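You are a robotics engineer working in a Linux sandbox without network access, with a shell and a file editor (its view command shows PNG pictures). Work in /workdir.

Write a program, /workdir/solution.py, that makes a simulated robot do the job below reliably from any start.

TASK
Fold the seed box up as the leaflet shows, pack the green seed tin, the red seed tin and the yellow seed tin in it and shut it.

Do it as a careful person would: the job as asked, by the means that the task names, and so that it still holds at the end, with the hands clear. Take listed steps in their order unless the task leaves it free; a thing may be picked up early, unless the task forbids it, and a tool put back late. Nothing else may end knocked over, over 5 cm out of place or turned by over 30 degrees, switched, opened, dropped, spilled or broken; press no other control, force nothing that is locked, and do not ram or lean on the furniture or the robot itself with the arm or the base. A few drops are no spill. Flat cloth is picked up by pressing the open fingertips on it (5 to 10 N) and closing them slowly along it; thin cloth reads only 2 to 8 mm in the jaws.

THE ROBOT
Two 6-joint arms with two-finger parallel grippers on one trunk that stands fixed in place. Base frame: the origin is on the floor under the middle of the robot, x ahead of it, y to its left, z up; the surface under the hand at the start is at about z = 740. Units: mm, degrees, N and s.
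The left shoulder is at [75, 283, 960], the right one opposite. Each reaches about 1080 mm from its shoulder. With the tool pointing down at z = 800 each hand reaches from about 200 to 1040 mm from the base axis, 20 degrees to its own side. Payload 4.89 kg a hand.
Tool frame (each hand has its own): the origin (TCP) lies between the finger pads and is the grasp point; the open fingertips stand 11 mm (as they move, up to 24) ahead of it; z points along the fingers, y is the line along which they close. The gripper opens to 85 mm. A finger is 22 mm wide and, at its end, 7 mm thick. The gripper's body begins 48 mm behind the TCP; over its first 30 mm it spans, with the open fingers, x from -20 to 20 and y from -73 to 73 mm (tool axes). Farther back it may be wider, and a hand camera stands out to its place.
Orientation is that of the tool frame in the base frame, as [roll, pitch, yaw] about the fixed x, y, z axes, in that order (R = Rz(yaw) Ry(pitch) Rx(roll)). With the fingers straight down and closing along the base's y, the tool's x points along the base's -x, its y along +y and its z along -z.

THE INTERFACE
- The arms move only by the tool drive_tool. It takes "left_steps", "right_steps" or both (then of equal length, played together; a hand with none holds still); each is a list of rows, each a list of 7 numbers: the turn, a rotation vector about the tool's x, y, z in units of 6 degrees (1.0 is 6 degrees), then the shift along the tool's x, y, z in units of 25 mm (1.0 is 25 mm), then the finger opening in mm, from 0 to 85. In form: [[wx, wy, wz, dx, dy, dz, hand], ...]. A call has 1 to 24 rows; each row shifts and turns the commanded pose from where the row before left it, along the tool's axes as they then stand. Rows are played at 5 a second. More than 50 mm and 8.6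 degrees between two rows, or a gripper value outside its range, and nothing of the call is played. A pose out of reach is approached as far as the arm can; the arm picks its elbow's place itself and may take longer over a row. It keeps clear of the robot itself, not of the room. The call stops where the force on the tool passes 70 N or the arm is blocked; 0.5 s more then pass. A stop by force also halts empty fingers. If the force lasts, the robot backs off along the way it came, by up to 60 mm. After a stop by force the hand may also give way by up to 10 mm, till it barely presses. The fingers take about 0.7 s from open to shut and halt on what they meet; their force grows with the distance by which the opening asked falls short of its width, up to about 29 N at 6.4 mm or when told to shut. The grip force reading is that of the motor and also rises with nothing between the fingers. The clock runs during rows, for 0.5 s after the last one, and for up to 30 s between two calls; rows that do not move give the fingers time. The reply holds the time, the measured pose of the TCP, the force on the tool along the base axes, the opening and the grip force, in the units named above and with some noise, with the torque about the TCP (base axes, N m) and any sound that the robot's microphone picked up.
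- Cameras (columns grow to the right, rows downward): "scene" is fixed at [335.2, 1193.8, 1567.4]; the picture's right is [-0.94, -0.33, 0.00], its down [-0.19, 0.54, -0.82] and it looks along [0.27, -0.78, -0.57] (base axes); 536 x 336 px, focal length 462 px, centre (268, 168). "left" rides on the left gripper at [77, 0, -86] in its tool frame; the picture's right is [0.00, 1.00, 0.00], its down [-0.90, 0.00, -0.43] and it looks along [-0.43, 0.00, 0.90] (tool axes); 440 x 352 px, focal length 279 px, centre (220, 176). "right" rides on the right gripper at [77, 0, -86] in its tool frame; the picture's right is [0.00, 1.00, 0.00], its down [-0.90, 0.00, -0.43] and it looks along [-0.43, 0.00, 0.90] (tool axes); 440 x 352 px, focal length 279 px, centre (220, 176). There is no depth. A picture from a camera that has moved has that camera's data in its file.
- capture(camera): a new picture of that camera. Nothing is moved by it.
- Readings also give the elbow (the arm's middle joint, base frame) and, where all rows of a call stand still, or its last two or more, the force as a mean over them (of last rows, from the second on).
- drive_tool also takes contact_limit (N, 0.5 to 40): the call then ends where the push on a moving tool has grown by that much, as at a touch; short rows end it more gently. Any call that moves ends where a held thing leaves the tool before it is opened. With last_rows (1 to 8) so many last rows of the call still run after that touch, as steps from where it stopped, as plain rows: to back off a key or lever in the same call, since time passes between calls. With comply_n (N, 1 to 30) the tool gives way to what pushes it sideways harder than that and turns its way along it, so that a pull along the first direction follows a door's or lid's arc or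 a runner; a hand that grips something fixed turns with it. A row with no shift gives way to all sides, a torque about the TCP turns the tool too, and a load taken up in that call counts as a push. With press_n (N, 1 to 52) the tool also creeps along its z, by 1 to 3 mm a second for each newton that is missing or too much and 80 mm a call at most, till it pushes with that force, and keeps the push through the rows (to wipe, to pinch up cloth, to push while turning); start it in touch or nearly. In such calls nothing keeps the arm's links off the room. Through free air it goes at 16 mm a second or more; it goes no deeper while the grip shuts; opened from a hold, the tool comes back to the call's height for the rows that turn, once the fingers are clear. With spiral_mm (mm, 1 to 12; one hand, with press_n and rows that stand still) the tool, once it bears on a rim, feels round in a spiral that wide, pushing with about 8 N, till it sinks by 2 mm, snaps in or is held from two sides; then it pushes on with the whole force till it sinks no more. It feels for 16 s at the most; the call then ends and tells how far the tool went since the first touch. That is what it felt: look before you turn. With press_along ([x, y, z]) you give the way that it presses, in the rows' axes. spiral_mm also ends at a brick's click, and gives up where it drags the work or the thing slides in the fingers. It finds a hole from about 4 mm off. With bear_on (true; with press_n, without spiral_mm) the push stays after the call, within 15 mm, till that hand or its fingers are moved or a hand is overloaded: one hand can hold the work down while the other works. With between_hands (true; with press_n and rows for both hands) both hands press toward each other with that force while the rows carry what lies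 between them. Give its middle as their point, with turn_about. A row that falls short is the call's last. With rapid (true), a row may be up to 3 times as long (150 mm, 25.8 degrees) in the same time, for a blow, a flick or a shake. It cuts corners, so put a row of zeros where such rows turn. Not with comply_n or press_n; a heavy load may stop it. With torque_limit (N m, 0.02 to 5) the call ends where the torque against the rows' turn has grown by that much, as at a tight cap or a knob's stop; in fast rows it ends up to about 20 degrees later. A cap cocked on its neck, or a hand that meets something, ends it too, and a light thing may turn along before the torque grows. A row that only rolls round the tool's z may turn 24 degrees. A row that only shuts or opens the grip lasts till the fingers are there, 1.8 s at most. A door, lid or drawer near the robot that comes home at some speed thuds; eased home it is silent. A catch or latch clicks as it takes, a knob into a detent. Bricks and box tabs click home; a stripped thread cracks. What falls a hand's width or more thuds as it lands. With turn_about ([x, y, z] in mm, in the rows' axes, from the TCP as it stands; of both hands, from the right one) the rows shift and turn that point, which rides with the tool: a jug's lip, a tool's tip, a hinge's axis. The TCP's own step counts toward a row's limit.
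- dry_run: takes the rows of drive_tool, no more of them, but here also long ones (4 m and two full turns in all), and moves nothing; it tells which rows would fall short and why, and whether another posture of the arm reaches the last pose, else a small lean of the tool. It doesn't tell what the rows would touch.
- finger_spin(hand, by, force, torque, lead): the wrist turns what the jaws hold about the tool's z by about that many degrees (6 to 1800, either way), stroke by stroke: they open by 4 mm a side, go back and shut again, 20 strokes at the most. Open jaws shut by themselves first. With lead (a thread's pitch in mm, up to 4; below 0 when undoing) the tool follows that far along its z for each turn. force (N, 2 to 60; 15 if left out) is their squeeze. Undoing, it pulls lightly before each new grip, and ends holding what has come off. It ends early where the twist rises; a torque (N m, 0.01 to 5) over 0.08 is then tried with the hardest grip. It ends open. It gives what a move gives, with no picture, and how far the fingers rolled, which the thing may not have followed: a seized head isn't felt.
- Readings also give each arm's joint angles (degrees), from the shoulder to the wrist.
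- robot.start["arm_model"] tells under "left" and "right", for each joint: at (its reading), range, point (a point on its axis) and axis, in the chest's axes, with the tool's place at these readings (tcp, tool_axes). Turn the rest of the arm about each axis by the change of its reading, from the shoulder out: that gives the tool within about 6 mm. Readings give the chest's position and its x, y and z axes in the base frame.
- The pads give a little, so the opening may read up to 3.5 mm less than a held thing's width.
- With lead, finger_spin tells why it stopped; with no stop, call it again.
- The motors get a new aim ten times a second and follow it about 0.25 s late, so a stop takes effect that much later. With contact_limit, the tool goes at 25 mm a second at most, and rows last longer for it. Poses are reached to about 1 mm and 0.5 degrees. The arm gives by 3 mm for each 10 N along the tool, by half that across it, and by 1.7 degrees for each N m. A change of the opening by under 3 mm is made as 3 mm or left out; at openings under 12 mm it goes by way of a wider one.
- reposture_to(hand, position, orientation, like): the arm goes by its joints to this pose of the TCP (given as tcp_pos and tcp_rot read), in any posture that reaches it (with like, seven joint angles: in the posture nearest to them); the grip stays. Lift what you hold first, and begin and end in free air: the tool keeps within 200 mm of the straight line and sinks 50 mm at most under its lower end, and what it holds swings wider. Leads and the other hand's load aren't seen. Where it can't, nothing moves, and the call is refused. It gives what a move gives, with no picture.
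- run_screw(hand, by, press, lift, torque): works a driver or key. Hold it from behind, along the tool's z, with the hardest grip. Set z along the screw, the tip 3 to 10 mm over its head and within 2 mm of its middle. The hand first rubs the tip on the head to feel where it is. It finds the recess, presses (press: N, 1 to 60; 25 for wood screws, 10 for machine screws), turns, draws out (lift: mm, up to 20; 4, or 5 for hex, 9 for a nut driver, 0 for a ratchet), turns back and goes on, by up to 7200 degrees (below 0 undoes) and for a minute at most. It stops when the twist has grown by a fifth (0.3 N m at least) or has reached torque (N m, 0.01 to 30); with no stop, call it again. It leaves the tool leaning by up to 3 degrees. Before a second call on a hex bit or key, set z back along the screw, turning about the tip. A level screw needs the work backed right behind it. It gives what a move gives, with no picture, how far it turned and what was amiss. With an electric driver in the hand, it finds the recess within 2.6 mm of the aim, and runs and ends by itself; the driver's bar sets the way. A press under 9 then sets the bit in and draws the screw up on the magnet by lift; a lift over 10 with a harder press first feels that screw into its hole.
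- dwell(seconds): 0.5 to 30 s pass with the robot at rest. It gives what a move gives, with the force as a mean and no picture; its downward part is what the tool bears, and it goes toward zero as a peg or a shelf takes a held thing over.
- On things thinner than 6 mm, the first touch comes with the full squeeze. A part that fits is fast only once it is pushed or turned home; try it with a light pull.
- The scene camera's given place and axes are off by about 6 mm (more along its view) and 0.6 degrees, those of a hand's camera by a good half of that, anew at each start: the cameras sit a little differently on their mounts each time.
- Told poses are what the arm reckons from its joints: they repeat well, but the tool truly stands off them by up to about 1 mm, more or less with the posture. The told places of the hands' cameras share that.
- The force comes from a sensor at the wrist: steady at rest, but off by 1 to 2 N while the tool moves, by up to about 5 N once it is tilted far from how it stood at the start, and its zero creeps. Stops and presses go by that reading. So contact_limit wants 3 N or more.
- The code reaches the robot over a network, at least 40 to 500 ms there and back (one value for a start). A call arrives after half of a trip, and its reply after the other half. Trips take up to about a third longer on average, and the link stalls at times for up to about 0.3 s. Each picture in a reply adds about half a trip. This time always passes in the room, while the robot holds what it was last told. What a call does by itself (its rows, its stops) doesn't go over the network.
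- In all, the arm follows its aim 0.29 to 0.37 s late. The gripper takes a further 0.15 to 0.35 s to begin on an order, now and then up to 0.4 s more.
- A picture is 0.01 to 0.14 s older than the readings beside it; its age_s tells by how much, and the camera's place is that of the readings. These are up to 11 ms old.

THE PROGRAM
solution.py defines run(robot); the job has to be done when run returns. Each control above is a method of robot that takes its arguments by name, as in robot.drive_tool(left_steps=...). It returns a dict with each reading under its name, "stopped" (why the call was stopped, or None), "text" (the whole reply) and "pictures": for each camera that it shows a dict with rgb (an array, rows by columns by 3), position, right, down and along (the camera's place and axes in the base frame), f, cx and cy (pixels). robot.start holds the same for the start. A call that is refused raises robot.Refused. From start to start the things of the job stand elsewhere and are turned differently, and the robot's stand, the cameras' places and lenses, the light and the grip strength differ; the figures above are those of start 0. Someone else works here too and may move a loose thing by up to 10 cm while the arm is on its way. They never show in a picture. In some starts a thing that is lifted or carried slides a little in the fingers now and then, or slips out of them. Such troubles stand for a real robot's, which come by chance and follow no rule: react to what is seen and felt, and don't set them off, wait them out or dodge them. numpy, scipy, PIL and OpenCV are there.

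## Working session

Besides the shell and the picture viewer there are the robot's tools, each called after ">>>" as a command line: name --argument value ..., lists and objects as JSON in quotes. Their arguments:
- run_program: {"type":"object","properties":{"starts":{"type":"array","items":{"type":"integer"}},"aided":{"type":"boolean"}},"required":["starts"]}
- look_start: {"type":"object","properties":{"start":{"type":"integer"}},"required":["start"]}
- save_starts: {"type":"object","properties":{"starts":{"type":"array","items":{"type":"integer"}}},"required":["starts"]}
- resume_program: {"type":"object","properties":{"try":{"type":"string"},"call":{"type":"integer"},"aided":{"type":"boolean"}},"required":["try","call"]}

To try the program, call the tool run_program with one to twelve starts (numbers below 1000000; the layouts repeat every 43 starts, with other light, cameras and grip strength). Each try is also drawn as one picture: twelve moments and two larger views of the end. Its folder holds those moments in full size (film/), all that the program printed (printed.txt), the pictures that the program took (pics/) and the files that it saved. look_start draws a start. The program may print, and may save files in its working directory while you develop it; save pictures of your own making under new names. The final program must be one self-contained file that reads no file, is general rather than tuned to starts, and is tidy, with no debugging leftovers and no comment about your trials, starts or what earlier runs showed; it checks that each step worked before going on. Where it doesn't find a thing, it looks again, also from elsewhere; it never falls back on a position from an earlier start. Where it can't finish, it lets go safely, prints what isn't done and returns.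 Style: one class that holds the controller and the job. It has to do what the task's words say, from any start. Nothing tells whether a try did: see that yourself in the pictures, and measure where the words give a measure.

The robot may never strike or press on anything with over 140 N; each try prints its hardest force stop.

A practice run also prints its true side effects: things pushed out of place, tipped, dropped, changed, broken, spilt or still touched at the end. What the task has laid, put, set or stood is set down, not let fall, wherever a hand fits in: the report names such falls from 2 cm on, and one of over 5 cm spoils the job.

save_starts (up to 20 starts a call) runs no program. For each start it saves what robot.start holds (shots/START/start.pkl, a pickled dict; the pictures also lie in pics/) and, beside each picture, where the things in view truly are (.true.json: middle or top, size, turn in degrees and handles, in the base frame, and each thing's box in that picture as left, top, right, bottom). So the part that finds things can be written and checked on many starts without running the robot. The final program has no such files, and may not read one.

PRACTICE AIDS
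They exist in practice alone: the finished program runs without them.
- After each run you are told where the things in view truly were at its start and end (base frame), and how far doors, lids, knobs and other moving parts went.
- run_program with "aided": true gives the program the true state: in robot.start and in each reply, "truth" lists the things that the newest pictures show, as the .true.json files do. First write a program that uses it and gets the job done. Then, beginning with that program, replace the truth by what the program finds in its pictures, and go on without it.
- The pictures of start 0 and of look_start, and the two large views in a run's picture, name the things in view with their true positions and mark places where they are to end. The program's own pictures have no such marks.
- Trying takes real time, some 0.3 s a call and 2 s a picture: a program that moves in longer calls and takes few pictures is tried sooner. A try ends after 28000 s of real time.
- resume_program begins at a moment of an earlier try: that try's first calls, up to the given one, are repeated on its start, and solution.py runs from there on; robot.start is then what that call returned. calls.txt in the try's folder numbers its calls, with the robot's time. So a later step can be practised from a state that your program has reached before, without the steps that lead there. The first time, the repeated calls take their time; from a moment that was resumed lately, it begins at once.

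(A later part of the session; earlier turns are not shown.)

```bash
cd /workdir; cat src/a_head.py src/b_ctrl.py
```

```text
"""Folds the seed box, packs the three seed tins into it and shuts it.

Box frame: origin under the middle of the box's floor, u away from the robot, v toward the lid,
z up from the bench. Units are mm, degrees, N and s.
"""
import re
from types import SimpleNamespace

import cv2
import numpy as np
from scipy.optimize import least_squares
from scipy.spatial.transform import Rotation


def vec(*values):
    return np.array(values, float)


def unit(v):
    return np.asarray(v, float) / np.linalg.norm(v)


def sin(angle):
    return np.sin(np.radians(angle))


def cos(angle):
    return np.cos(np.radians(angle))


def wrap(angle, period=360):
    return (angle + period / 2) % period - period / 2


def about(axis, angle):
    return Rotation.from_rotvec(np.radians(angle) * np.asarray(axis, float)).as_matrix()


def heading(angle):
    """Direction in the box's v-z plane, counted from v toward z."""
    return vec(0, cos(angle), sin(angle))


U, V, Z = np.eye(3)


def down(lean=0, yaw=0, tilt=0):
    """Tool pointing down, turned by yaw, its wrist leant toward -v by lean and toward -u by tilt."""
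    return about(U, lean) @ about(V, -tilt) @ about(Z, yaw) @ np.diag([-1.0, 1.0, -1.0])


def other(hand):
    return "left" if hand == "right" else "right"


def mirrored(half):
    return half + [(-u, v) for u, v in reversed(half)]


def blank_panels():
    """Name: (parent, a point of its crease, direction away from the crease, outline when flat)."""
    panels = {
        "floor": (None, (0, 0), (0, 0), mirrored([(96.5, -91.6), (96.5, 91.4)])),
        "front wall": ("floor", (0, -91.6), (0, -1), mirrored([(97, -91.6), (97, -142.5)])),
        "wall top": ("front wall", (0, -142.5), (0, -1), mirrored([(95, -142.5), (95, -149.5)])),
        "inner wall": ("wall top", (0, -149.5), (0, -1), mirrored(
            [(95, -149.5), (92.3, -200.2), (72, -200.2), (70, -203.2), (37, -203.2), (35, -200.2)])),
        "back wall": ("floor", (0, 91.4), (0, 1), mirrored([(97, 91.4), (97, 142.4)])),
        "lid": ("back wall", (0, 142.4), (0, 1), mirrored([(93.5, 142.4), (93.5, 315.6)])),
        "flap": ("lid", (0, 315.6), (0, 1), mirrored([(88.5, 315.6), (76.3, 359.6)])),
    }
    side = [(96.5, -88.3), (149, -88.3), (149, 88.3), (96.5, 88.3)]
    ear = [(99.5, 88.3), (147.2, 88.3), (147.2, 127.6), (136.5, 149.3), (99.5, 149.5)]
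    wing = [(92, 146), (108.9, 154.8), (122.1, 170.5), (136, 195.2), (136, 293.6), (92, 311)]
    for flank, su in FLANKS.items():
        panels[f"{flank} side"] = ("floor", (su * 96.5, 0), (su, 0), [(su * u, v) for u, v in side])
        panels[f"{flank} wing"] = ("lid", (su * 92, 230), (su, 0), [(su * u, v) for u, v in wing])
        for end, sv in (("front", -1), ("back", 1)):
            panels[f"{flank} {end} ear"] = (
                f"{flank} side", (su * 122, sv * 88.3), (0, sv), [(su * u, sv * v) for u, v in ear])
    return panels


HANDS = ("left", "right")
FLANKS = {"near": -1, "far": 1}
PANELS = blank_panels()
CARD = 3.0
CARD_WARMTH = 0.26
EDGE_BLEED = 0.5
TIN = vec(84, 54, 19)
COLOURS = ("green", "red", "yellow")
SLOTS = {"green": (0, 46, 0), "red": (40, -30, 90), "yellow": (-40, -30, 90)}
BACK_CREASE = vec(0, 91.4, CARD / 2)
SETBACK = 112


class SeedBoxJob:
    """Controller for both arms, the vision that finds box and tins, and the job's steps."""

    class Failed(Exception):
        """A step could not be completed."""

    def __init__(self, robot):
        self.robot = robot
        self.now = robot.start
        chest = np.array(robot.start["chest position"], float)
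        self.shoulders = {h: chest + robot.start["arm_model"][h]["point"][0] for h in HANDS}
        self.aims = {h: (*self.measured(h), 85.0) for h in HANDS}
        self.pressing = {}
        self.mounts = {h: np.zeros(6) for h in HANDS}
        self.bench_colour = {}
        self.bench = 740.0
        self.bench_front = self.bench_end = None
        self.box = self.station = None
        self.folds = dict.fromkeys(PANELS, 0.0)
        self.tins = {}
        self.packed = {}

    # ---------------------------------------------------------------- readings and arm geometry

    def call(self, control, **arguments):
        reply = getattr(self.robot, control)(**arguments)
        self.now = {**self.now, **reply}
        return reply

    def measured(self, hand):
        turn = Rotation.from_euler("xyz", self.now[f"{hand}_tcp_rot"], degrees=True).as_matrix()
        return np.array(self.now[f"{hand}_tcp_pos"], float), turn

    def opening(self, hand):
        return self.now[f"{hand}_grip_width"]

    @staticmethod
    def finger_spread(opening):
        return 37 - (85.4 - opening) / 2

    def tip_length(self, opening):
        """How far the fingertips stand ahead of the TCP; their links swing them forward as they shut."""
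        return np.sqrt(57.5 ** 2 - self.finger_spread(opening) ** 2) - 32.6

    def arm_joints(self, hand, tcp, turn):
        """The arm's joints from the wrist inward, and how much further it could stretch."""
        side = 1 if hand == "left" else -1
        shoulder = self.shoulders[hand]
        wrist = tcp - 242 * turn[:, 2]
        dx, dy = (wrist - shoulder)[:2]
        azimuth = np.arctan2(dy, dx) + side * np.arcsin(min(1, 134 / np.hypot(dx, dy)))
        ahead, across = vec(np.cos(azimuth), np.sin(azimuth), 0), vec(-np.sin(azimuth), np.cos(azimuth), 0)
        knuckle = wrist - 100 * unit(np.cross(turn[:, 2], across))
        out, up = (knuckle - shoulder) @ ahead, knuckle[2] - shoulder[2]
        stretch = np.hypot(out, up)
        pitch = np.arctan2(up, out) + np.arccos(min(1, (425 ** 2 + stretch ** 2 - 392 ** 2) / (850 * stretch)))
        elbow = shoulder + 425 * (np.cos(pitch) * ahead + np.sin(pitch) * Z)
        return [wrist, knuckle, knuckle + side * 127 * across, elbow], 817 - stretch

    def spare_reach(self, hand, pose):
        return self.arm_joints(hand, *pose[:2])[1]

    def robot_balls(self, hand, with_arm):
        """Balls (x, y, z, radius) that cover a gripper and, if asked, its arm."""
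        def rod(start, end, radius):
            count = int(np.linalg.norm(end - start) / (0.7 * radius)) + 2
            return [np.append(point, radius) for point in np.linspace(start, end, count)]

        opening = self.opening(hand)
        tip, spread, swing = self.tip_length(opening), self.finger_spread(opening), 46 * (85 - opening) / 85
        balls = []
        for s in (1, -1):
            inner, outer = vec(0, s * (13.2 + spread), tip - 44.5), vec(0, s * (31.2 + spread), tip - 51)
            crank = vec(0, s * (30.6 + 31.7 * cos(swing - 7)), -83 + 31.7 * sin(swing - 7))
            for x in (-7 * U, 7 * U):
                pad = x + vec(0, s * (opening / 2 + 4), tip)
                balls += rod(pad - 4 * Z, pad - 37 * Z, 5) + rod(inner + x, outer + x, 8)
                balls += rod(outer + x, crank + x, 8) + rod(inner + 2 * x, vec(0, s * 13.2, -77) + 2 * x, 7)
            balls += rod(vec(0, s * (opening / 2 + 7), tip - 11), inner, 7)
        if with_arm:
            balls += rod(-95 * Z, -200 * Z, 42) + [vec(-38, 0, -96, 26), vec(83, 0, -98, 25), vec(55, 0, -115, 15)]
        tcp, turn = self.measured(hand)
        balls = [np.append(turn @ ball[:3] + tcp, ball[3]) for ball in balls]
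        if with_arm:
            joints = [tcp - 200 * turn[:, 2]] + self.arm_joints(hand, tcp, turn)[0]
            for start, end in zip(joints, joints[1:]):
                balls += rod(start, end, 52)
        return np.array(balls)

    # ---------------------------------------------------------------- moving

    def world(self, point):
        return vec(*self.box[:2], self.bench) + about(Z, self.box[2]) @ np.asarray(point, float)

    def local(self, point):
        return about(Z, -self.box[2]) @ (point - self.world((0, 0, 0)))

    def base_pose(self, point, turn, opening=0, touch=(0, 0), span=None):
        """Tool pose that puts the spot touch (tool x, y) of the fingertips, opened to span, on a point."""
        tip = vec(*touch, self.tip_length(opening if span is None else span))
        return point - turn @ tip, turn, opening

    def pose(self, point, turn, opening=0, touch=(0, 0), span=None):
        """Like base_pose, with point and turn given in the box frame."""
        return self.base_pose(self.world(point), about(Z, self.box[2]) @ turn, opening, touch, span)

    def fingertip(self, hand, touch=(0, 0)):
        tcp, turn = self.measured(hand)
        return self.local(tcp + turn @ vec(*touch, self.tip_length(self.opening(hand))))

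    def shifted(self, hand, shift, opening=None):
        tcp, turn, aimed = self.aims[hand]
        return tcp + shift, turn, aimed if opening is None else opening

    def anchor(self, hand):
        """Takes the measured pose for the commanded one, as holds in free air and after a stop."""
        self.aims[hand] = (*self.measured(hand), self.aims[hand][2])

    def interpolate(self, paths, step):
        """Splits the hands' paths into equally many poses, each within one row of the one before."""
        previous, poses = dict(self.aims), {hand: [] for hand in paths}
        for goals in zip(*paths.values()):
            turns = [Rotation.from_matrix(previous[h][1].T @ g[1]).as_rotvec(True) for h, g in zip(paths, goals)]
            count = int(np.ceil(max(1, *(np.linalg.norm(t) / 8 for t in turns), *(
                np.linalg.norm(g[0] - previous[h][0]) / step for h, g in zip(paths, goals))) - 1e-6))
            for hand, goal, turn in zip(paths, goals, turns):
                tcp, start, _ = previous[hand]
                poses[hand] += [(tcp + (goal[0] - tcp) * k / count, start @ about(turn, k / count), goal[2])
                                for k in range(1, count + 1)]
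                previous[hand] = goal
        return poses

    def rows(self, hand, poses):
        rows = []
        for tcp, turn, opening in poses:
            from_tcp, from_turn, _ = self.aims[hand]
            rows.append([*(Rotation.from_matrix(from_turn.T @ turn).as_rotvec(True) / 6).tolist(),
                         *(from_turn.T @ (tcp - from_tcp) / 25).tolist(), float(opening)])
            self.aims[hand] = (tcp, turn, opening)
        return rows

    def drive(self, paths, step=40, carrying=False, **options):
        """Plays the hands' paths together. Tells whether they ran out, not ended by a touch or a slip."""
        poses = self.interpolate(paths, step)
        while any(poses.values()):
            steps = {f"{hand}_steps": self.rows(hand, path[:24]) for hand, path in poses.items()}
            reply = self.call("drive_tool", **steps, **options)
            stop = reply["stopped"] or ""
            if not stop and "as far as the arm can" not in reply["text"]:
                poses = {hand: path[24:] for hand, path in poses.items()}
                continue
            row = re.search(r"stopped in row (\d+)", reply["text"])
            done = int(row.group(1)) if row else 1
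            for hand, path in poses.items():
                self.aims[hand] = (*self.measured(hand), path[min(done, len(path)) - 1][2])
            if "left the tool" in stop and not carrying:
                poses = self.interpolate({hand: path[done - 1:] for hand, path in poses.items()}, step)
            elif "left the tool" in stop or (stop and "contact_limit" in options):
                return False
            else:
                raise self.Failed(stop or "a pose was out of reach")
        return True

    def go(self, hand, *path, **options):
        return self.drive({hand: path}, **options)

    def travel(self, hand, goal, height=85):
        """Up to a safe height, across and down to a pose in free air."""
        def raised(pose):
            tip = pose[0] + pose[1][:, 2] * self.tip_length(pose[2])
            return pose[0] + Z * max(0, self.bench + height - tip[2]), *pose[1:]

        self.release(hand)
        path = []
        for pose in (raised(self.aims[hand]), raised(goal), goal):
            last = path[-1] if path else self.aims[hand]
            if np.linalg.norm(pose[0] - last[0]) > 1 or abs(pose[1] - last[1]).max() > 0.01 or pose[2] != last[2]:
                path.append(pose)
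        if path:
            self.go(hand, *path, goal)
            self.anchor(hand)

    def press(self, hand, path, force, direction, **options):
        """Follows a path while pushing along a direction of the base frame with that force."""
        along = self.aims[hand][1].T @ direction
        self.go(hand, *path, press_n=force, press_along=along.tolist(), **options)
        load = max(0, -direction @ self.now[f"{hand}_contact_force"])
        give = load * (0.28 + 0.25 * abs(direction[2]))
        creep = (self.measured(hand)[0] - self.aims[hand][0]) @ direction + give
        self.aims[hand] = self.shifted(hand, direction * creep)
        return load

    def downward(self, hand):
        """The way to press so that the arm, which gives outward as it gives upward, pushes straight down."""
        outward = unit((self.aims[hand][0] - self.shoulders[hand]) * (1, 1, 0))
        return -unit(Z + 0.2 * outward)

    def bear_down(self, hand, force, rows=6):
        """Presses down from just above a surface, and keeps pressing until the hand is released."""
        direction = self.downward(hand)
        load = self.press(hand, [self.shifted(hand, 2 * direction)] * rows, force, direction, bear_on=True)
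        self.pressing[hand] = direction * (0.6 * force + 8)
        return load > 0.6 * force

    def release(self, hand):
        if hand in self.pressing:
            back = -self.pressing.pop(hand)
            self.go(hand, self.shifted(hand, back), self.shifted(hand, back + 6 * Z), step=8)
            self.anchor(hand)
```

```bash
cd /workdir; cat src/c_vision.py
```

```text
    # ---------------------------------------------------------------- pictures

    def snap(self, hand):
        """A hand camera's picture as colours relative to the bench, with the robot masked out."""
        picture = self.call("capture", camera=hand)["pictures"][hand]
        logs = np.log(cv2.GaussianBlur(picture["rgb"].astype(np.float32), (0, 0), 0.8) + 4)
        red, green, blue = logs.transpose(2, 0, 1)
        view = SimpleNamespace(
            hand=hand, origin=np.array(picture["position"], float), f=picture["f"],
            axes=np.column_stack([picture[k] for k in ("right", "down", "along")]),
            centre=vec(picture["cx"], picture["cy"]) - 0.5,
            warm=red - blue, tint=green - (red + blue) / 2, light=logs.mean(axis=2))
        covered = np.zeros(red.shape, np.uint8)
        for name in HANDS:
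            balls = self.robot_balls(name, with_arm=name != hand)
            pixels, depths = self.project(view, balls[:, :3])
            for pixel, depth, radius in zip(pixels, depths, balls[:, 3]):
                if depth > radius + 10:
                    size = view.f * (radius + (2 if name == hand else 6)) / np.sqrt(depth ** 2 - radius ** 2)
                    cv2.circle(covered, tuple(int(c) for c in pixel), int(size) + 1, 1, -1)
        dark = view.light < np.percentile(view.light, 80) - 1.1
        view.clear = (covered == 0) & (cv2.dilate(dark.astype(np.uint8), np.ones((3, 3))) == 0)
        if hand not in self.bench_colour:
            self.bench_colour[hand] = self.palest_colour(view)
        view.warm -= self.bench_colour[hand][0]
        view.tint -= self.bench_colour[hand][1]
        view.clear_card = view.clear & (abs(view.tint - 0.15 * np.maximum(view.warm, 0)) < 0.12)
        return view

    @staticmethod
    def palest_colour(view):
        """The bench's colour: the strongest of the colours that are cooler than card and straw."""
        warm, tint = view.warm[view.clear], view.tint[view.clear]
        levels = np.percentile(warm, 8) + np.arange(-0.02, 0.15, 0.01)
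        level = max(levels, key=lambda x: np.count_nonzero(abs(warm - x) < 0.03))
        near = abs(warm - level) < 0.05
        return float(np.median(warm[near])), float(np.median(tint[near]))

    def camera(self, view, mount=None):
        mount = self.mounts[view.hand] if mount is None else mount
        return view.origin + view.axes @ mount[:3], view.axes @ about(mount[3:], 1)

    def project(self, view, points, mount=None):
        origin, axes = self.camera(view, mount)
        local = (points - origin) @ axes
        return view.centre + view.f * local[..., :2] / np.maximum(local[..., 2:], 1), local[..., 2]

    def unproject(self, view, pixels, height):
        origin, axes = self.camera(view)
        rays = np.concatenate([(pixels - view.centre) / view.f, np.ones_like(pixels[..., :1])], -1) @ axes.T
        return origin + rays * (self.bench + height - origin[2]) / np.minimum(rays[..., 2:], -0.05)

    @staticmethod
    def sample(picture, pixels):
        pixels = pixels.astype(np.float32)
        return cv2.remap(picture.astype(np.float32), pixels[..., 0], pixels[..., 1], cv2.INTER_LINEAR)

    @staticmethod
    def cardness(view):
        """1 where the picture shows card, -1 where it shows the bench, 0 where it doesn't tell."""
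        return np.clip(3 * (2 * view.warm / CARD_WARMTH - 1), -1, 1) * view.clear_card

    def plan_view(self, view, picture, corner, shape, cell):
        """A picture laid flat on the bench: rows run along the base's x, columns along its y."""
        rows, columns = np.indices(shape)
        points = np.dstack([corner[0] + cell * rows, corner[1] + cell * columns, np.full(shape, self.bench)])
        return self.sample(picture, self.project(view, points)[0])

    def on_bench(self, points, margin):
        return (points[..., 0] > self.bench_front + margin) & (points[..., 1] > self.bench_end + margin)

    def find_bench(self, views):
        """Finds the bench's front edge and its right-hand end, where its grey gives way to the ground."""
        corner, shape, cell = (330, -760), (300, 680), 2
        plans = [self.plan_view(v, -self.cardness(v), corner, shape, cell) for v in views]
        grey = np.clip(sum(plans), -1, 1).astype(np.float32)
        rise = cv2.blur(grey, (1, 7))
        rise = np.minimum(rise[8:], -rise[:-8]).clip(0).sum(axis=1)
        front = int(np.argmax(rise)) + 4
        behind = cv2.blur(grey[front + 5:front + 130, :300], (7, 1))
        ends = np.minimum(behind[:, 8:], -behind[:, :-8]).clip(0).sum(axis=0)
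        if rise.max() < 60 or ends.max() < 30:
            return False
        self.bench_front = corner[0] + cell * front
        self.bench_end = corner[1] + cell * (int(np.argmax(ends)) + 4)
        return True

    # ---------------------------------------------------------------- finding the box

    def place_panels(self, box, folds):
        """Each panel's turn and shift from its flat outline into the base frame."""
        placed = {"floor": (about(Z, box[2]), vec(box[0], box[1], self.bench))}
        for name, (parent, crease, outward, _) in PANELS.items():
            if parent:
                turn, shift = placed[parent]
                pivot = vec(*crease, CARD / 2)
                fold = about((outward[1], -outward[0], 0), folds[name])
                placed[name] = (turn @ fold, turn @ (pivot - fold @ pivot) + shift)
        return placed

    def silhouette(self, placed, to_pixels, shape):
        mask = np.zeros(shape, np.uint8)
        for name, (turn, shift) in placed.items():
            corners = np.array([(u, v, z) for u, v in PANELS[name][3] for z in (0, CARD)]) @ turn.T + shift
            hull = cv2.convexHull(np.round(to_pixels(corners).clip(-3000, 3000) * 8).astype(np.int32))
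            cv2.fillConvexPoly(mask, hull, 1, shift=3)
        return mask

    def seen_outline(self, view, placed):
        return self.silhouette(placed, lambda points: self.project(view, points)[0], view.warm.shape)

    def search_box(self, views, turns, reach):
        """Coarse pose of the box: its outline is slid and turned over the pictures laid flat."""
        cell, half = 4, 105
        span = half + int(reach / cell)
        corner = self.box[:2] - cell * span
        rows, columns = np.indices((2 * span + 1,) * 2)
        inside = self.on_bench(np.dstack([corner[0] + cell * rows, corner[1] + cell * columns]), 4)
        plans = [self.plan_view(v, self.cardness(v), corner, inside.shape, cell) * inside for v in views]
        best = (-np.inf, self.box)
        for turn in turns:
            placed = self.place_panels(self.box + turn * Z, self.folds)
            score = 0
            for view, plan in zip(views, plans):
                def flat(points):
                    cast = self.unproject(view, self.project(view, points)[0], 0)
                    cast = np.where(points[:, 2:] < self.bench + 2 * CARD, points, cast)
                    return ((cast[:, :2] - self.box[:2]) / cell + half)[:, ::-1]
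                mask = self.silhouette(placed, flat, (2 * half + 1,) * 2)
                pattern = 2.0 * mask - cv2.dilate(mask, np.ones((13, 13)))
                score = score + cv2.matchTemplate(plan, pattern.astype(np.float32), cv2.TM_CCORR)
            if score.max() > best[0]:
                spot = np.unravel_index(score.argmax(), score.shape)
                best = (score.max(), vec(*(corner + cell * (np.array(spot) + half)), self.box[2] + turn))
        return best[1]

    def trace_edges(self, view, placed, reach):
        """Looks across the model's outline, up to reach pixels, for the step from card to bench."""
        mask = self.seen_outline(view, placed)
        names, spots, pixels, normals = [], [], [], []
        for name, (turn, shift) in placed.items():
            outline = np.array([(u, v, 0) for u, v in PANELS[name][3]], float)
            for start, end in zip(outline, np.roll(outline, -1, axis=0)):
                count = int(np.linalg.norm(end - start) / 5)
                if count < 3:
                    continue
                line = np.linspace(start, end, count + 1)[1:-1]
                faces = np.stack([line, line + CARD * Z])
                seen = self.project(view, faces @ turn.T + shift)[0]
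                run = seen[0, -1] - seen[0, 0]
                if np.linalg.norm(run) < count - 2:
                    continue
                for normal in (unit((run[1], -run[0])), unit((-run[1], run[0]))):
                    outer = int((seen[1] - seen[0]).mean(axis=0) @ normal > 0)
                    names += [name] * len(line)
                    spots.append(faces[outer])
                    pixels.append(seen[outer])
                    normals.append(np.tile(normal, (len(line), 1)))
        names, spots, pixels, normals = np.array(names), np.vstack(spots), np.vstack(pixels), np.vstack(normals)
        probes = pixels[:, None] + normals[:, None] * vec(-4, 0, 2.5, 4, 7)[:, None]
        keep = (self.sample(mask, probes[:, 2:]).max(axis=1) < 0.3)
        keep &= self.sample(view.clear_card, probes).min(axis=1) > 0.99
        keep &= self.on_bench(self.unproject(view, probes[:, -1], 0), 4)
        if not keep.any():
            return None
        names, spots, pixels, normals = names[keep], spots[keep], pixels[keep], normals[keep]
        offsets = np.arange(-reach - 4, reach + 4.1, 0.5)
        rays = pixels[:, None] + normals[:, None] * offsets[:, None]
        warm = self.sample(view.warm, rays)
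        blocked = 1 - self.sample(view.clear_card, rays)
        level = cv2.blur(warm, (5, 1))
        inner, outer = level[:, 2:-14], level[:, 14:-2]
        slope = warm[:, 6:-10] - warm[:, 10:-6]
        valid = (inner - outer > 0.12) & (outer < 0.7 * CARD_WARMTH) & (cv2.blur(blocked, (17, 1))[:, 8:-8] < 0.01)
        score = np.where(valid, slope * (1 - 0.3 * abs(offsets[8:-8]) / reach), 0)
        peak = score.argmax(axis=1)[:, None]
        window = peak + 8 + np.arange(-4, 5)
        weight = np.take_along_axis(-np.gradient(warm, axis=1), window, axis=1).clip(1e-4) ** 2
        offset = (weight * offsets[window]).sum(axis=1) / weight.sum(axis=1) + EDGE_BLEED
        found = score.max(axis=1) > 0.04
        return SimpleNamespace(view=view, tried=len(found), names=names[found], spots=spots[found],
                               normals=normals[found], pixels=(pixels + normals * offset[:, None])[found])

    def fit_box(self, views, box, hinges=(), mounts=(), reaches=(12, 6, 3)):
        """Fits the box's pose, the named hinges and the named cameras' mounts to the outline seen."""
        first = np.concatenate([box, [self.folds[h] for h in hinges]] + [np.zeros(6)] * len(mounts))
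        spread = np.concatenate([[20, 20, 6], [6] * len(hinges)] + [[1.5] * 3 + [0.15] * 3] * len(mounts))

        def unpack(x):
            folds = {**self.folds, **dict(zip(hinges, x[3:]))}
            return folds, {**self.mounts, **dict(zip(mounts, x[3 + len(hinges):].reshape(-1, 6)))}

        def misses(x, traces):
            folds, cameras = unpack(x)
            placed = self.place_panels(x[:3], folds)
            result = []
            for trace in traces:
                points = np.empty_like(trace.spots)
                for name, (turn, shift) in placed.items():
                    part = trace.names == name
                    points[part] = trace.spots[part] @ turn.T + shift
                pixels = self.project(trace.view, points, cameras[trace.view.hand])[0]
                result.append(((pixels - trace.pixels) * trace.normals).sum(axis=1))
            return np.concatenate(result + [0.3 * (x - first) / spread])

        x = first
        for reach in reaches:
            placed = self.place_panels(x[:3], unpack(x)[0])
            traces = [t for t in (self.trace_edges(v, placed, reach) for v in views) if t]
            x = least_squares(misses, x, args=(traces,), loss="cauchy", f_scale=reach / 4,
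                              x_scale=spread, max_nfev=15).x
        matched = int(np.count_nonzero(abs(misses(x, traces)[:-len(x)]) < 1.5))
        share = matched / max(1, sum(t.tried for t in traces))
        folds, cameras = unpack(x)
        return SimpleNamespace(box=x[:3], folds=folds, mounts=cameras, matched=matched, share=share,
                               good=matched >= 35 and share > 0.6)

    def agreement(self, view, box, folds):
        """How many more pixels of card than of bench the box would cover."""
        rows, columns = np.indices(view.warm.shape)
        ground = self.unproject(view, np.dstack([columns, rows]).astype(float), 0)
        evidence = self.cardness(view) * self.on_bench(ground, 4)
        return (evidence * self.seen_outline(view, self.place_panels(box, folds))).sum()

    def likeliest(self, view, options):
        """The folds among options that explain the picture best; on a tie, the earliest."""
        scores = np.array([self.agreement(view, self.box, {**self.folds, **option}) for option in options])
        return options[int(np.argmax(scores > scores.max() - 120))]

    # ---------------------------------------------------------------- finding the tins

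    def find_tin(self, view, colour, base=0.0):
        """Middle and turn of the tin of that colour; whole tells that all of its top was seen."""
        warm, tint = view.warm, view.tint
        paint = {"green": (tint > 0.2) & (warm < 0.15),
                 "red": (tint < -0.15) & (warm > 0.3),
                 "yellow": (tint > 0.19) & (warm > 0.6) & (view.light > np.median(view.light) - 0.45)}[colour]
        paint &= view.light > np.percentile(view.light, 80) - 1.5
        paint = cv2.morphologyEx(paint.astype(np.uint8), cv2.MORPH_OPEN, np.ones((3, 3)))
        count, labels = cv2.connectedComponents(cv2.dilate(paint, np.ones((7, 7))))
        best = None
        for label in range(1, count):
            pixels = np.argwhere((labels == label) & (paint > 0))[:, ::-1].astype(np.float32)
            if len(pixels) < 40:
                continue
            hull = cv2.convexHull(pixels)[:, 0].astype(float)
            flat = self.unproject(view, hull, base + TIN[2] - 3)[:, :2].astype(np.float32)
            middle, sides, turn = cv2.minAreaRect(flat)
            length, width = max(sides), min(sides)
            error = abs(length - TIN[0]) + abs(width - TIN[1])
            if not self.on_bench(np.array(middle), 0) or length > 115 or width > 80 or length < 35:
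                continue
            if best is None or error < best.error:
                best = SimpleNamespace(colour=colour, at=np.array(middle), error=error, size=(length, width),
                                       turn=wrap(turn + 90 * (sides[1] > sides[0]), 180),
                                       whole=abs(length - TIN[0]) < 7 and abs(width - TIN[1]) < 8)
        return best
```

```bash
cd /workdir; cat src/d_job.py
```

```text
    def note_tins(self, view):
        """Updates the tins on the bench that this picture shows in full, or shows for the first time."""
        for colour in COLOURS:
            tin = None if colour in self.packed else self.find_tin(view, colour)
            if tin and (tin.whole or colour not in self.tins):
                self.tins[colour] = tin

    def locate(self, views, turns=range(-32, 33, 4), reach=130):
        """Updates the box's pose from pictures; tells whether they showed it well enough."""
        fits = [self.fit_box(views, start) for start in (self.box, self.search_box(views, turns, reach))]
        scores = [sum(self.agreement(view, fit.box, self.folds) for view in views) for fit in fits]
        fit = fits[1] if scores[1] > scores[0] + 300 * fits[0].good else fits[0]
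        if fit.good:
            self.box = fit.box
        return fit.good

    def lookout(self, hand, v, height=175, u=0):
        """A pose over the box's middle line, with the camera looking along it from that hand's end."""
        return self.pose((u, v, height), down(yaw=90 if hand == "right" else -90))

    def look(self, hand, v):
        """Finds the box anew from a lookout, else from higher up and further out. Returns the picture."""
        outward = 1 if hand == "left" else -1
        for further, height, u in ((0, 175, 0), (40, 240, -20), (80, 290, -50)):
            self.travel(hand, self.lookout(hand, v + outward * further, height, u))
            view = self.snap(hand)
            self.note_tins(view)
            if self.locate([view]):
                return view
        raise self.Failed("the box can't be made out")

    def measure(self, view, hinge, expected):
        """Reads a hinge's angle from the box's outline; where that doesn't tell, it is taken as expected."""
        angles = sorted(range(0, 121, 15), key=lambda angle: abs(angle - expected))
        self.folds.update(self.likeliest(view, [{hinge: angle} for angle in [expected] + angles]))
        fit = self.fit_box([view], self.box, [hinge], reaches=(8, 4, 3))
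        if fit.good:
            self.box, self.folds = fit.box, fit.folds
        return self.folds[hinge]

    # ---------------------------------------------------------------- setting the work out

    def survey(self):
        """Finds the bench, the blank and the tins from above, and picks the place to work at."""
        for x, y, z in ((540, 250, 1100), (620, 330, 1120), (500, 170, 1060)):
            self.drive({hand: [(vec(x, side * y, z), down(), 85)] * 2 for hand, side in zip(HANDS, (1, -1))})
            views = [self.snap(hand) for hand in HANDS]
            if not self.find_bench(views):
                continue
            for view in views:
                self.note_tins(view)
            self.box = vec(self.bench_front + 190, 150, 0)
            self.box = self.search_box(views, range(-180, 180, 4), 300)
            if self.locate(views[:1], range(-4, 5, 2), 20) and len(self.tins) == len(COLOURS):
                break
        else:
            raise self.Failed("the bench, the blank or a tin was not found")
        x = self.bench_front + SETBACK
        y = next(y for y in range(260, -200, -5) if self.spare_reach(
            "right", self.base_pose(vec(x, y + 46, self.bench + 70), down())) > 24)
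        self.station = vec(x, y, 0)

    def drag_box(self):
        """Drags the box toward the work place under a fingertip, which slips; the right camera watches."""
        watch = vec(self.station[0], min(self.box[1], self.station[1]) - 270, self.bench + 230)
        self.travel("right", self.base_pose(watch, down(12, 90)))
        self.travel("left", self.pose((0, 0, 62), down()))
        if not self.land("left", self.pose((0, 0, 7), down()), 12):
            return
        leeway = (85, 85) if self.folds["near side"] < 15 else (50, 30)
        for _ in range(6):
            if not self.locate([self.snap("right")], range(-16, 17, 4)):
                return
            way = (self.station - self.box)[:2]
            if (abs(way) < (3, 6)).all() or (abs(self.fingertip("left")[:2]) > leeway).any():
                return
            way[1] *= way[0] > -40
            stroke = 1.3 * way * min(1, 1.3 * min(leeway) / np.linalg.norm(way))
            stroke[0] = max(stroke[0], self.bench_front + 25 - self.measured("left")[0][0])
            self.press("left", [self.shifted("left", vec(*stroke, 0))] * 2, 12, -Z, step=12)
            self.box = self.box + 0.6 * vec(*stroke, 0)

    def turn_box(self):
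        """Pushes one end of the blank away from the robot, so that it swings round its other half."""
        angle = -np.clip(self.box[2], -16, 30)
        spot, pivot = (vec(-132, 255, 0), vec(0, -60, 0)) if angle < 0 else (vec(-92.5, -180, 0), vec(0, 180, 0))
        self.travel("right", self.base_pose(vec(self.station[0], -280, self.bench + 230), down()))
        self.travel("left", self.pose(spot + vec(-14, 0, 12), down(), touch=(-11, 0)))
        if self.go("left", self.pose(spot - 12 * U, down(), touch=(-11, 0)), step=4, contact_limit=6):
            turns = [about(Z, a) for a in np.linspace(0, angle, 6)]
            self.go("left", *(self.pose(pivot + t @ (spot - pivot), t @ down(), touch=(-11, 0)) for t in turns), step=8)
            self.box = vec(*self.world(pivot - turns[-1] @ pivot)[:2], self.box[2] + angle)
            self.go("left", self.shifted("left", -8 * U))

    def bring_box(self, slack=1.0):
        """Brings the box to the work place, square to the bench as long as its ends lie flat."""
        for _ in range(10):
            off = abs(self.box - self.station) / (6, 12, 2)
            askew = off[2] > slack and self.folds["front wall"] < 15
            if off[:2].max() <= slack and not askew:
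                return
            self.clear_tins()
            if askew and off[:2].max() < 4:
                self.turn_box()
            else:
                self.drag_box()
            self.look("left", 170)
        raise self.Failed("the box could not be brought within reach of both hands")

    def calibrate(self):
        """Finds how each camera sits on its mount, from three views of the flat blank."""
        tours = {"left": [((0, 10, 130), down(-15, 70)), ((-30, 150, 280), down()), ((0, 300, 175), down(yaw=-90))],
                 "right": [((-20, 20, 130), down(20, -70)), ((-50, -40, 260), down()), ((0, -110, 175), down(yaw=90))]}
        for _ in range(3):
            views = []
            for hand in reversed(HANDS):
                self.travel(other(hand), self.lookout(other(hand), 360 if hand == "right" else -200))
                for point, turn in tours[hand]:
                    self.travel(hand, self.pose(point, turn, 85))
                    views.append(self.snap(hand))
            fit = self.fit_box(views, self.box, mounts=HANDS, reaches=(16, 10, 6, 3, 3))
            if fit.share > 0.8:
                self.box, self.mounts = fit.box, fit.mounts
                return
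            self.look("left", 170)
            self.bring_box()
        raise self.Failed("the cameras' views of the blank don't agree")

    def set_out(self):
        self.bring_box()
        self.calibrate()

    # ---------------------------------------------------------------- sliding tins

    @staticmethod
    def gap(one, two):
        """Clear distance between rectangles (middle, turn, half sizes); the first may have many middles."""
        gaps = []
        for angle in (one[1], one[1] + 90, two[1], two[1] + 90):
            extent = sum(r[2][0] * abs(cos(angle - r[1])) + r[2][1] * abs(sin(angle - r[1])) for r in (one, two))
            gaps.append(abs((one[0] - two[0]) @ vec(cos(angle), sin(angle))) - extent)
        return np.max(gaps, axis=0)

    @staticmethod
    def patch(box, v, half):
        return box[:2] + v * vec(-sin(box[2]), cos(box[2])), box[2], half

    def footprint(self, box):
        if self.folds["inner wall"] > 80:
            return self.patch(box, 130, (100, 225))
        return self.patch(box, 77, (148, 280))

    def work_area(self):
        """What has to be free of tins: the blank's way to the work place and the fingers' room there."""
        way = [self.footprint(self.box + share * (self.station - self.box)) for share in (0.25, 0.5, 0.75, 1)]
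        return way + [self.patch(self.station, -220, (25, 25)), self.patch(self.station, -45, (185, 95))]

    def neighbours(self, tin):
        return [(t.at, t.turn, TIN[:2] / 2) for t in self.tins.values() if t.colour != tin.colour]

    def graspable(self, tin, spots):
        """Whether the tin, lying at these spots, is in reach and leaves room for the open fingers."""
        near = np.linalg.norm(spots - self.shoulders["right"][:2], axis=-1) < 895
        near &= spots[..., 0] < self.bench_front + 290
        for thing in self.neighbours(tin):
            near &= self.gap((spots, tin.turn, (13, 50)), thing) > 2
        return near & (self.gap((spots, tin.turn, (30, 60)), self.footprint(self.box)) > 10)

    def free_spot(self, tin, keep_off, to_grasp):
        """The nearest fit spot that the tin can be slid to in a straight line, with that spot's cost."""
        spots = np.mgrid[self.bench_front + 55:self.bench_front + 450:12, self.bench_end + 55:150:12].reshape(2, -1).T
        spots = spots[(spots[:, 0] < self.bench_front + 270) | (spots <= tin.at + 1).all(axis=1)]
        way = tin.at + (spots - tin.at) * np.linspace(0, 1, 12)[:, None, None]
        cost = np.linalg.norm(spots - tin.at, axis=1) + (1000 if to_grasp else 40) * ~self.graspable(tin, spots)
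        for thing in self.neighbours(tin) + [self.footprint(self.box)]:
            gaps = self.gap((way, tin.turn, TIN[:2] / 2), thing)
            cost += 30 * (np.minimum(gaps[0], 10) - gaps.min(axis=0)).clip(0) + 6 * (30 - gaps[-1]).clip(0)
        for thing in keep_off:
            cost += 60 * (22 - self.gap((spots, tin.turn, TIN[:2] / 2), thing)).clip(0)
        return spots[cost.argmin()], cost.min()

    def reach_over(self, spot, height):
        """The shut right hand over a spot, tilted to reach far and to stay clear of what stands behind."""
        dx, dy = spot - self.shoulders["right"][:2]
        far = max((np.hypot(dx, dy) - 800) / 4.5, (spot[0] - self.bench_front - 200) / 5)
        turn = about(Z, min(25, np.degrees(np.arctan2(dy, dx)))) @ down(tilt=np.clip(far, 0, 45))
        return self.base_pose(vec(*spot, self.bench + TIN[2]) - turn[:, 2] * height, turn)

    def search_tin(self, colour):
        """Looks over the bench for a tin that is not where it was."""
        for x, y in ((60, -180), (130, -60), (30, -300), (160, -260), (60, 40)):
            self.travel("right", self.base_pose(vec(self.bench_front + x, y, self.bench + 290), down(tilt=10), 85))
            tin = self.find_tin(self.snap("right"), colour)
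            if tin:
                self.tins[colour] = tin
                return
        raise self.Failed(f"the {colour} tin was not found")

    def look_at_tin(self, colour, viewpoint):
        """Looks at a tin from close by. Returns it if it lies in full view about where it was thought to."""
        known = self.tins[colour]
        self.travel("right", (*viewpoint[:2], 85))
        view = self.snap("right")
        self.note_tins(view)
        tin = self.find_tin(view, colour)
        if tin is None:
            self.search_tin(colour)
            return None
        self.tins[colour] = tin
        return tin if tin.whole and np.linalg.norm(tin.at - known.at) < 40 else None

    def slide_tin(self, colour, keep_off=(), to_grasp=False):
        tin = self.look_at_tin(colour, self.reach_over(self.tins[colour].at, 90))
        if tin is None:
            return
        spot = self.free_spot(tin, keep_off, to_grasp)[0]
        self.travel("right", self.reach_over(tin.at, 30), height=0)
        if self.land("right", self.reach_over(tin.at, 5), 8):
            self.press("right", [self.shifted("right", vec(*(spot - tin.at), 0))] * 3, 8, -Z, step=12)
            tin.at = spot
        self.look_at_tin(colour, self.reach_over(tin.at, 90))

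    def clear_tins(self):
        """Slides away the tins that lie in the work area, the one with the easiest way first."""
        for _ in range(9):
            area = self.work_area()
            in_way = [t for t in self.tins.values() if min(self.gap((t.at, t.turn, TIN[:2] / 2), a) for a in area) < 5]
            if not in_way:
                return
            self.slide_tin(min(in_way, key=lambda t: self.free_spot(t, area, False)[1]).colour, area)
        raise self.Failed("a tin stays in the way")

    # ---------------------------------------------------------------- holding the box

    def land(self, hand, above, force):
        """Lowers a hand gently to a pose just above a surface and bears down. Tells whether it was there."""
        if not self.go(hand, above, step=8, contact_limit=6):
            if self.measured(hand)[0][2] > above[0][2] + 5:
                return False
        return self.bear_down(hand, force) and self.measured(hand)[0][2] > above[0][2] - 14

    def pin(self, hand, spot, lean, force, look_from, touch=(0, 0)):
        """Pins the box to the bench with one hand and has the other see where it then lies."""
        worker = other(hand)
        for _ in range(4):
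            self.bring_box(3)
            self.travel(worker, self.lookout(worker, look_from))
            self.travel(hand, self.pose(spot + 60 * Z, down(lean), touch=touch))
            before = self.box
            landed = self.land(hand, self.pose(spot + 5 * Z, down(lean), touch=touch), force)
            self.look(worker, look_from)
            if landed and np.linalg.norm(self.box[:2] - before[:2]) < 12:
                return
            self.travel(hand, self.pose(spot + 90 * Z, down(lean)))
        raise self.Failed("the box could not be held down")

    def repeat(self, what, action, *arguments, tries=3):
        """Runs an action, which tells whether it worked, until it does."""
        if not any(action(*arguments) for _ in range(tries)):
            raise self.Failed(what)

    # ---------------------------------------------------------------- folding

    def catch_edge(self, hand, edge, outward, turn, touch, force):
        """Sets a fingertip down beside a flat panel and pushes on its edge. Tells whether it met it."""
        self.travel(hand, self.pose(edge + 10 * outward + 10 * Z, turn, touch=touch))
        self.go(hand, self.pose(edge + 8 * outward - Z, turn, touch=touch), step=6)
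        inward = about(Z, self.box[2]) @ -outward
        load = self.press(hand, [self.pose(edge - Z, turn, touch=touch)] * 8, force, inward)
        if load > 0.5 * force and abs((self.fingertip(hand, touch) - edge) @ outward) < 12:
            return True
        self.go(hand, self.shifted(hand, -15 * inward), self.shifted(hand, 20 * Z - 15 * inward))
        return False

    def swing(self, hand, name, along, length, radius, peak, turn):
        """Lifts a panel by the friction on its edge and swings it about its crease to the peak angle.
< truncated lines 278-347 >
...weep(-45))
        self.go("right", *(sweep(a) for a in np.linspace(-35, 128, 12)))
        self.go("right", *(sweep(a) for a in (100, 72, 45)))
        self.folds[name] = 73
        return self.measure(self.look("right", -110), name, 73) > 45

    def fold_ears(self):
        for flank in FLANKS:
            self.repeat(f"the {flank} back ear doesn't stay folded", self.fold_back_ear, flank)
        self.travel("left", self.pose((0, 100, 110), down(-25)))
        self.pin("left", vec(0, 40, CARD), -25, 35, -110)
        self.clear_tins()
        for flank in FLANKS:
            self.repeat(f"the {flank} front ear doesn't stay folded", self.fold_front_ear, flank)

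    @staticmethod
    def on_inner_wall(wall, top, inner):
        """A point on the inner wall's outer face, given the angles of the front wall's three creases."""
        last = wall + top + inner
        spot = 51 * heading(wall) + 7 * heading(wall + top) + 35 * heading(last) + 1.5 * heading(last - 90)
        return vec(0, -91.6 - spot[1], 1.5 + spot[2])

    def raise_front_wall(self):
        """Lifts the front wall by its free edge and creases it, so that a finger can get under it."""
        touch = (-11, 0)
        if not self.catch_edge("right", vec(0, -199.3, 0), -V, down(yaw=90), touch, 12):
            self.look("right", -110)
            return False
        rise = np.cumsum([0.5, 0.7, 1, 1, 1.5, 1.5] + [2] * 8)
        self.press("right", [self.shifted("right", z * Z) for z in rise], 12, about(Z, self.box[2]) @ V)
        self.go("right", *(self.pose((0, v, z), down(lean, 90), touch=touch)
                           for v, z, lean in ((-180, 34, 0), (-168, 44, 5), (-150, 51, 12))), step=4)
        for angles, inner, step in (((30, 50, 70, 85, 95), 50, 5), ((80, 60, 40, 20), 30, 15)):
            self.go("right", *(self.pose(self.on_inner_wall(a, 20, inner), down(15, 90), touch=touch)
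                               for a in angles), step=step)
        self.go("right", self.shifted("right", about(Z, self.box[2]) @ vec(0, -25, 10)))
        self.folds.update({"front wall": 43, "wall top": 5, "inner wall": 15})
        return self.measure(self.look("right", -130), "front wall", 43) > 28

    def roll_inner_wall(self):
        """Pushes the front wall up, rolls the inner wall over the ears and pinches it into its slots."""
        def astride(z, opening, front=-94.5):
            return self.pose((0, front + max(opening, 12) / 2, z), down(), opening, span=max(opening, 12))

        self.travel("right", self.pose((0, -215, 70), down(8), 60, (0, 37)), height=130)
        self.go("right", *(self.pose(self.on_inner_wall(a, 20, 45), down(8), 60, (0, 37))
                           for a in (20, 35, 50, 65, 80, 92)), step=8)
        self.go("right", *(self.pose(self.on_inner_wall(92, top, inner), down(8), 60, (0, 33))
                           for top, inner in ((35, 55), (50, 60))), step=5)
        self.go("right", *(astride(z, w) for z, w in ((36, 46), (26, 40), (15, 36), (5, 35), (5, 35))), step=4)
        for front in (-96, -101):
            self.go("right", *(astride(5, w, front) for w in (27, 27, 19, 19, 0, 0, 0)))
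            if self.opening("right") < 13:
                break
        self.go("right", *[astride(5, 0)] * 3)
        locked = 7 < self.opening("right") < 13
        self.go("right", *[self.pose((0, -86, 12), down(), 40)] * 3, self.pose((0, -86, 95), down(), 40))
        shut = {"front wall": 90, "wall top": 80, "inner wall": 100, "near side": 90, "far side": 90,
                "near front ear": 90, "far front ear": 90}
        sprung = {"front wall": 50, "wall top": 50, "inner wall": 35}
        self.folds.update(shut if locked else sprung)
        self.folds.update(self.likeliest(self.look("right", -110), [shut, sprung] if locked else [sprung, shut]))
        return self.folds["front wall"] > 80

    def seat_tabs(self):
        self.travel("right", self.pose((0, -87.5, 70), down()))
        seated = self.land("right", self.pose((0, -87.5, 61), down()), 28) and self.fingertip("right")[2] < 56
        self.release("right")
        self.folds.update({"wall top": 90, "inner wall": 90})
        return seated

    def fold_front(self):
        self.repeat("the front wall doesn't rise", self.raise_front_wall)
        self.repeat("the inner wall doesn't lock", self.roll_inner_wall, tries=4)
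        self.repeat("the tabs don't go home", self.seat_tabs)

    def fold_wing(self, flank):
        """Folds a wing flat onto the lid and holds it there, after which it stands about square."""
        name = f"{flank} wing"
        arc = self.swing("left", name, 240, 40, 32, 165, down(-20))
        if arc:
            self.bear_down("left", 15, rows=8 if flank == "near" else 16)
            self.back_off("left", arc, 165, 90)
            self.folds[name] = 94
        return self.measure(self.look("left", 300), name, self.folds[name]) > 80

    def fold_flap(self):
        """Creases the flap only to square: its spring against the inner wall is what keeps the lid shut."""
        arc = self.swing("left", "flap", 0, 42.4, 32, 96, down(yaw=-90))
        if arc:
            self.back_off("left", arc, 96, 40)
            self.folds["flap"] = 47
        return self.measure(self.look("left", 300), "flap", self.folds["flap"]) > 30

    def fold_lid_flaps(self):
        self.travel("right", self.lookout("right", -110))
        self.pin("right", vec(0, 185, CARD), 30, 45, 300)
        for flank in FLANKS:
            self.repeat(f"the {flank} wing doesn't stay folded", self.fold_wing, flank)
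        self.repeat("the flap doesn't stay creased", self.fold_flap)

    def lift_lid(self):
        """Takes the lid by its near wing and swings it up with the back wall, then lets it sink back."""
        def swung(angle, opening=0):
            turn = about(U, angle)
            return self.pose(BACK_CREASE + turn @ (vec(-91.5, 235, 12) - BACK_CREASE), turn @ down(-40, -90), opening)

        self.travel("left", swung(0, 40))
        self.go("left", *[swung(0)] * 3)
        raised = 1.5 < self.opening("left") < 6
        if raised:
            self.go("left", *(swung(a) for a in np.linspace(6, 90, 15)))
            self.call("dwell", seconds=3)
            raised = self.opening("left") > 1.5
            self.go("left", *(swung(a) for a in np.linspace(83, 42, 7)))
        self.go("left", *[self.shifted("left", 0, 40)] * 3)
        self.go("left", self.shifted("left", -80 * self.aims["left"][1][:, 2]))
        if raised:
            self.folds["back wall"] = 35
        return raised

    def fold_back_wall(self):
        self.pin("right", vec(30, 30, CARD), 33, 30, 300)
        self.repeat("the back wall doesn't rise", self.lift_lid)
        self.go("left", self.pose((0, 270, 270), down(-10, -45)), self.pose((0, 370, 230), down(-30)))

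    # ---------------------------------------------------------------- packing

    def grasp_pose(self, tin, height, opening):
        turn = down(yaw=wrap(tin.turn - 45, 180) + 45)
        return self.base_pose(vec(*tin.at, self.bench + height), turn, opening, span=TIN[1])

    def lies_packed(self, tin):
        """Whether the tin lies on the floor, clear of the other tins and of the way of the wings and flap."""
        turn = tin.turn - self.box[2]
        u, v, _ = self.local(vec(*tin.at, 0))
        half_u, half_v = abs(about(Z, turn)[:2, :2]) @ TIN[:2] / 2
        apart = all(self.gap((tin.at, tin.turn, TIN[:2] / 2), self.packed_place(c)) > -3 for c in self.packed)
        return tin.whole and apart and abs(u) + half_u < 90 and -79 < v - half_v and v + half_v < 89

    def packed_place(self, colour):
        u, v, turn = self.packed[colour]
        return self.world((u, v, 0))[:2], self.box[2] + turn, TIN[:2] / 2

    def pack_tin(self, colour):
        tin = self.tins[colour]
        if not self.graspable(tin, tin.at):
            self.slide_tin(colour, to_grasp=True)
            return False
        tin = self.look_at_tin(colour, self.grasp_pose(tin, 90, 85))
        if tin is None or not self.graspable(tin, tin.at):
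            return False
        self.go("right", self.grasp_pose(tin, 30, 78))
        if not self.go("right", self.grasp_pose(tin, 5, 78), step=8, contact_limit=6):
            return False
        self.go("right", *[self.grasp_pose(tin, 5, 0)] * 3)
        if abs(self.opening("right") - TIN[1]) > 5:
            self.go("right", *[self.shifted("right", 0, 78)] * 3)
            return False
        u, v, turn = SLOTS[colour]

        def over(at, height, opening=0):
            return self.pose((u, at, height), down(yaw=turn), opening, span=TIN[1])

        way = [self.grasp_pose(tin, 34, 0), over(-160, 34), over(-160, 70), over(v, 70), over(v, 34)]
        if self.go("right", *way, carrying=True):
            self.go("right", over(v, CARD + 4), step=5, carrying=True, contact_limit=6)
        self.go("right", *[self.shifted("right", 0, 63)] * 3)
        self.travel("right", over(v, 90, 63))
        tin = self.find_tin(self.snap("right"), colour, CARD)
        if tin is None or not self.lies_packed(tin):
            raise self.Failed("tin lost")
        self.packed[colour] = (*self.local(vec(*tin.at, 0))[:2], tin.turn - self.box[2])
        del self.tins[colour]
        return True

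    def pack(self):
        self.look("right", -110)
        for colour in COLOURS:
            self.repeat(f"the {colour} tin is not in the box", self.pack_tin, colour, tries=10)

    # ---------------------------------------------------------------- shutting

    @staticmethod
    def on_lid(wall, lid, radius):
        """A point on the lid's outer face, radius from its crease, given the back wall's and lid's angles."""
        return BACK_CREASE + 51 * heading(wall) + radius * heading(wall + lid) + 1.5 * heading(wall + lid - 90)

    def on_flap(self, lid, flap):
        return self.on_lid(90, lid, 173.2) - 1.5 * heading(lid) + 25 * heading(90 + lid + flap) + 1.5 * heading(lid + flap)

    def span_lid(self, lid, play=0):
        """The open left hand with one finger on the lid and the other behind the back wall."""
        spot = self.on_lid(90, lid, 72)
        lean = -np.degrees(np.arccos(min(0.97, (92.9 + play - spot[1]) / 79)))
        return self.pose(spot, down(lean), 79, (0, -39.5))

    def lower_lid(self):
        """The left hand pushes the lid up and over from behind while the right holds the front wall."""
        self.travel("right", self.pose((0, -87.5, 75), down(42), touch=(0, -6.5)))
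        if not self.land("right", self.pose((0, -87.5, 57), down(42), touch=(0, -6.5)), 20):
            return False
        behind = [self.pose(self.on_lid(*spot), down(-55), touch=(0, -7)) for spot in (
            (18, 0, 190), (20, 0, 79), (35, 0, 79), (50, 0, 79), (65, 0, 79), (80, 3, 79), (90, 8, 79), (91, 30, 79))]
        self.go("left", self.pose((0, 370, 190), down(-35)), *behind[:2])
        self.go("left", *behind[2:], step=12)
        self.go("left", *(self.pose(self.on_lid(91, 30, 79), down(-55), w, (0, -7 - w / 2))
                          for w in (15, 30, 45, 60, 79, 79)))
        self.go("left", *(self.span_lid(*spot) for spot in ((40, 4), (46, 3), (52, 2), (58, 2))), step=5)
        self.release("right")
        self.go("right", self.pose((0, -115, 80), down(42), touch=(0, 6.5)), self.pushing((0, -150, 100)))
        self.anchor("right")
        self.go("left", *(self.span_lid(lid, 0.5) for lid in (64, 70, 73)), step=5)
        return True

    def pushing(self, point):
        return self.pose(point, down(33), touch=(0, 6.5))

    def tuck_flap(self):
        """The right fingertip bends the flap past square and leads it down behind the front wall."""
        self.go("right", *(self.pushing(self.on_flap(70, flap)) for flap in (30, 45, 60, 75)), step=8)
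        self.go("right", *(self.pushing(self.on_flap(70, flap) + 5 * V) for flap in (90, 100, 108)), step=4)
        bent = ((72, 107), (75, 106), (78, 104))
        self.drive({"left": [self.span_lid(lid + 3) for lid, _ in bent],
                    "right": [self.pushing(self.on_flap(*angles) + 5 * V) for angles in bent]}, step=4)
        self.drive({"left": [self.span_lid(lid) for lid in (83, 85, 87)],
                    "right": [self.pushing((0, v, 63.5)) for v in (-76, -77, -78)]}, step=2)
        self.go("right", self.pushing((0, -84, 64)), self.pushing((0, -115, 80)))
        self.go("left", *(self.span_lid(lid) for lid in (89, 92)), step=2)

    def shut_lid(self):
        if self.lower_lid():
            self.tuck_flap()
            self.travel("right", self.pose((0, -62, 85), down(33), touch=(0, -6.5)))
            self.go("right", self.pose((0, -62, 51), down(33), touch=(0, -6.5)), step=4, contact_limit=12)
            back = about(Z, self.box[2]) @ V
            self.go("left", *[self.shifted("left", 4 * back + Z, 85)] * 3, self.shifted("left", 30 * back + 90 * Z, 85))
            self.go("left", self.pose((0, 330, 230), down(-30)))
            self.folds.update({"back wall": 89, "lid": 91, "flap": 88})
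        self.travel("right", self.pose((0, -170, 110), down(20)))
        view = self.look("right", -160)
        states = [{"back wall": wall, "lid": lid, "flap": flap} for wall, lid, flap in (
            (89, 91, 88), (87, 82, 90), (76, 57, 55), (62, 40, 52), (50, 20, 48), (35, 0, 48))]
        self.folds.update(self.likeliest(view, states))
        return self.folds["lid"] > 86

    def shut(self):
        self.look("right", -110)
        self.repeat("the lid doesn't stay shut", self.shut_lid)

    # ---------------------------------------------------------------- the job

    def let_go(self):
        """Takes both hands off the work."""
        for hand in HANDS:
            try:
                self.release(hand)
                self.go(hand, *[self.shifted(hand, 0, min(85, self.opening(hand) + 12))] * 3)
                self.go(hand, self.shifted(hand, -70 * self.aims[hand][1][:, 2]))
            except (self.Failed, self.robot.Refused) as error:
                print(f"The {hand} hand could not draw back: {error}")

    def run(self):
        steps = [("finding the things", self.survey), ("setting the blank out", self.set_out),
                 ("folding the sides", self.fold_sides), ("folding the ears", self.fold_ears),
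                 ("folding the front wall", self.fold_front), ("folding the lid's wings and flap", self.fold_lid_flaps),
                 ("raising the back wall", self.fold_back_wall), ("packing the tins", self.pack),
                 ("shutting the lid", self.shut)]
        for index, (_, step) in enumerate(steps):
            try:
                step()
            except (self.Failed, self.robot.Refused) as error:
                self.let_go()
                print(f"Stopped: {error}. Not done: {', '.join(name for name, _ in steps[index:])}.")
                return
        print("The box is folded, packed and shut.")


def run(robot):
    SeedBoxJob(robot).run()
```

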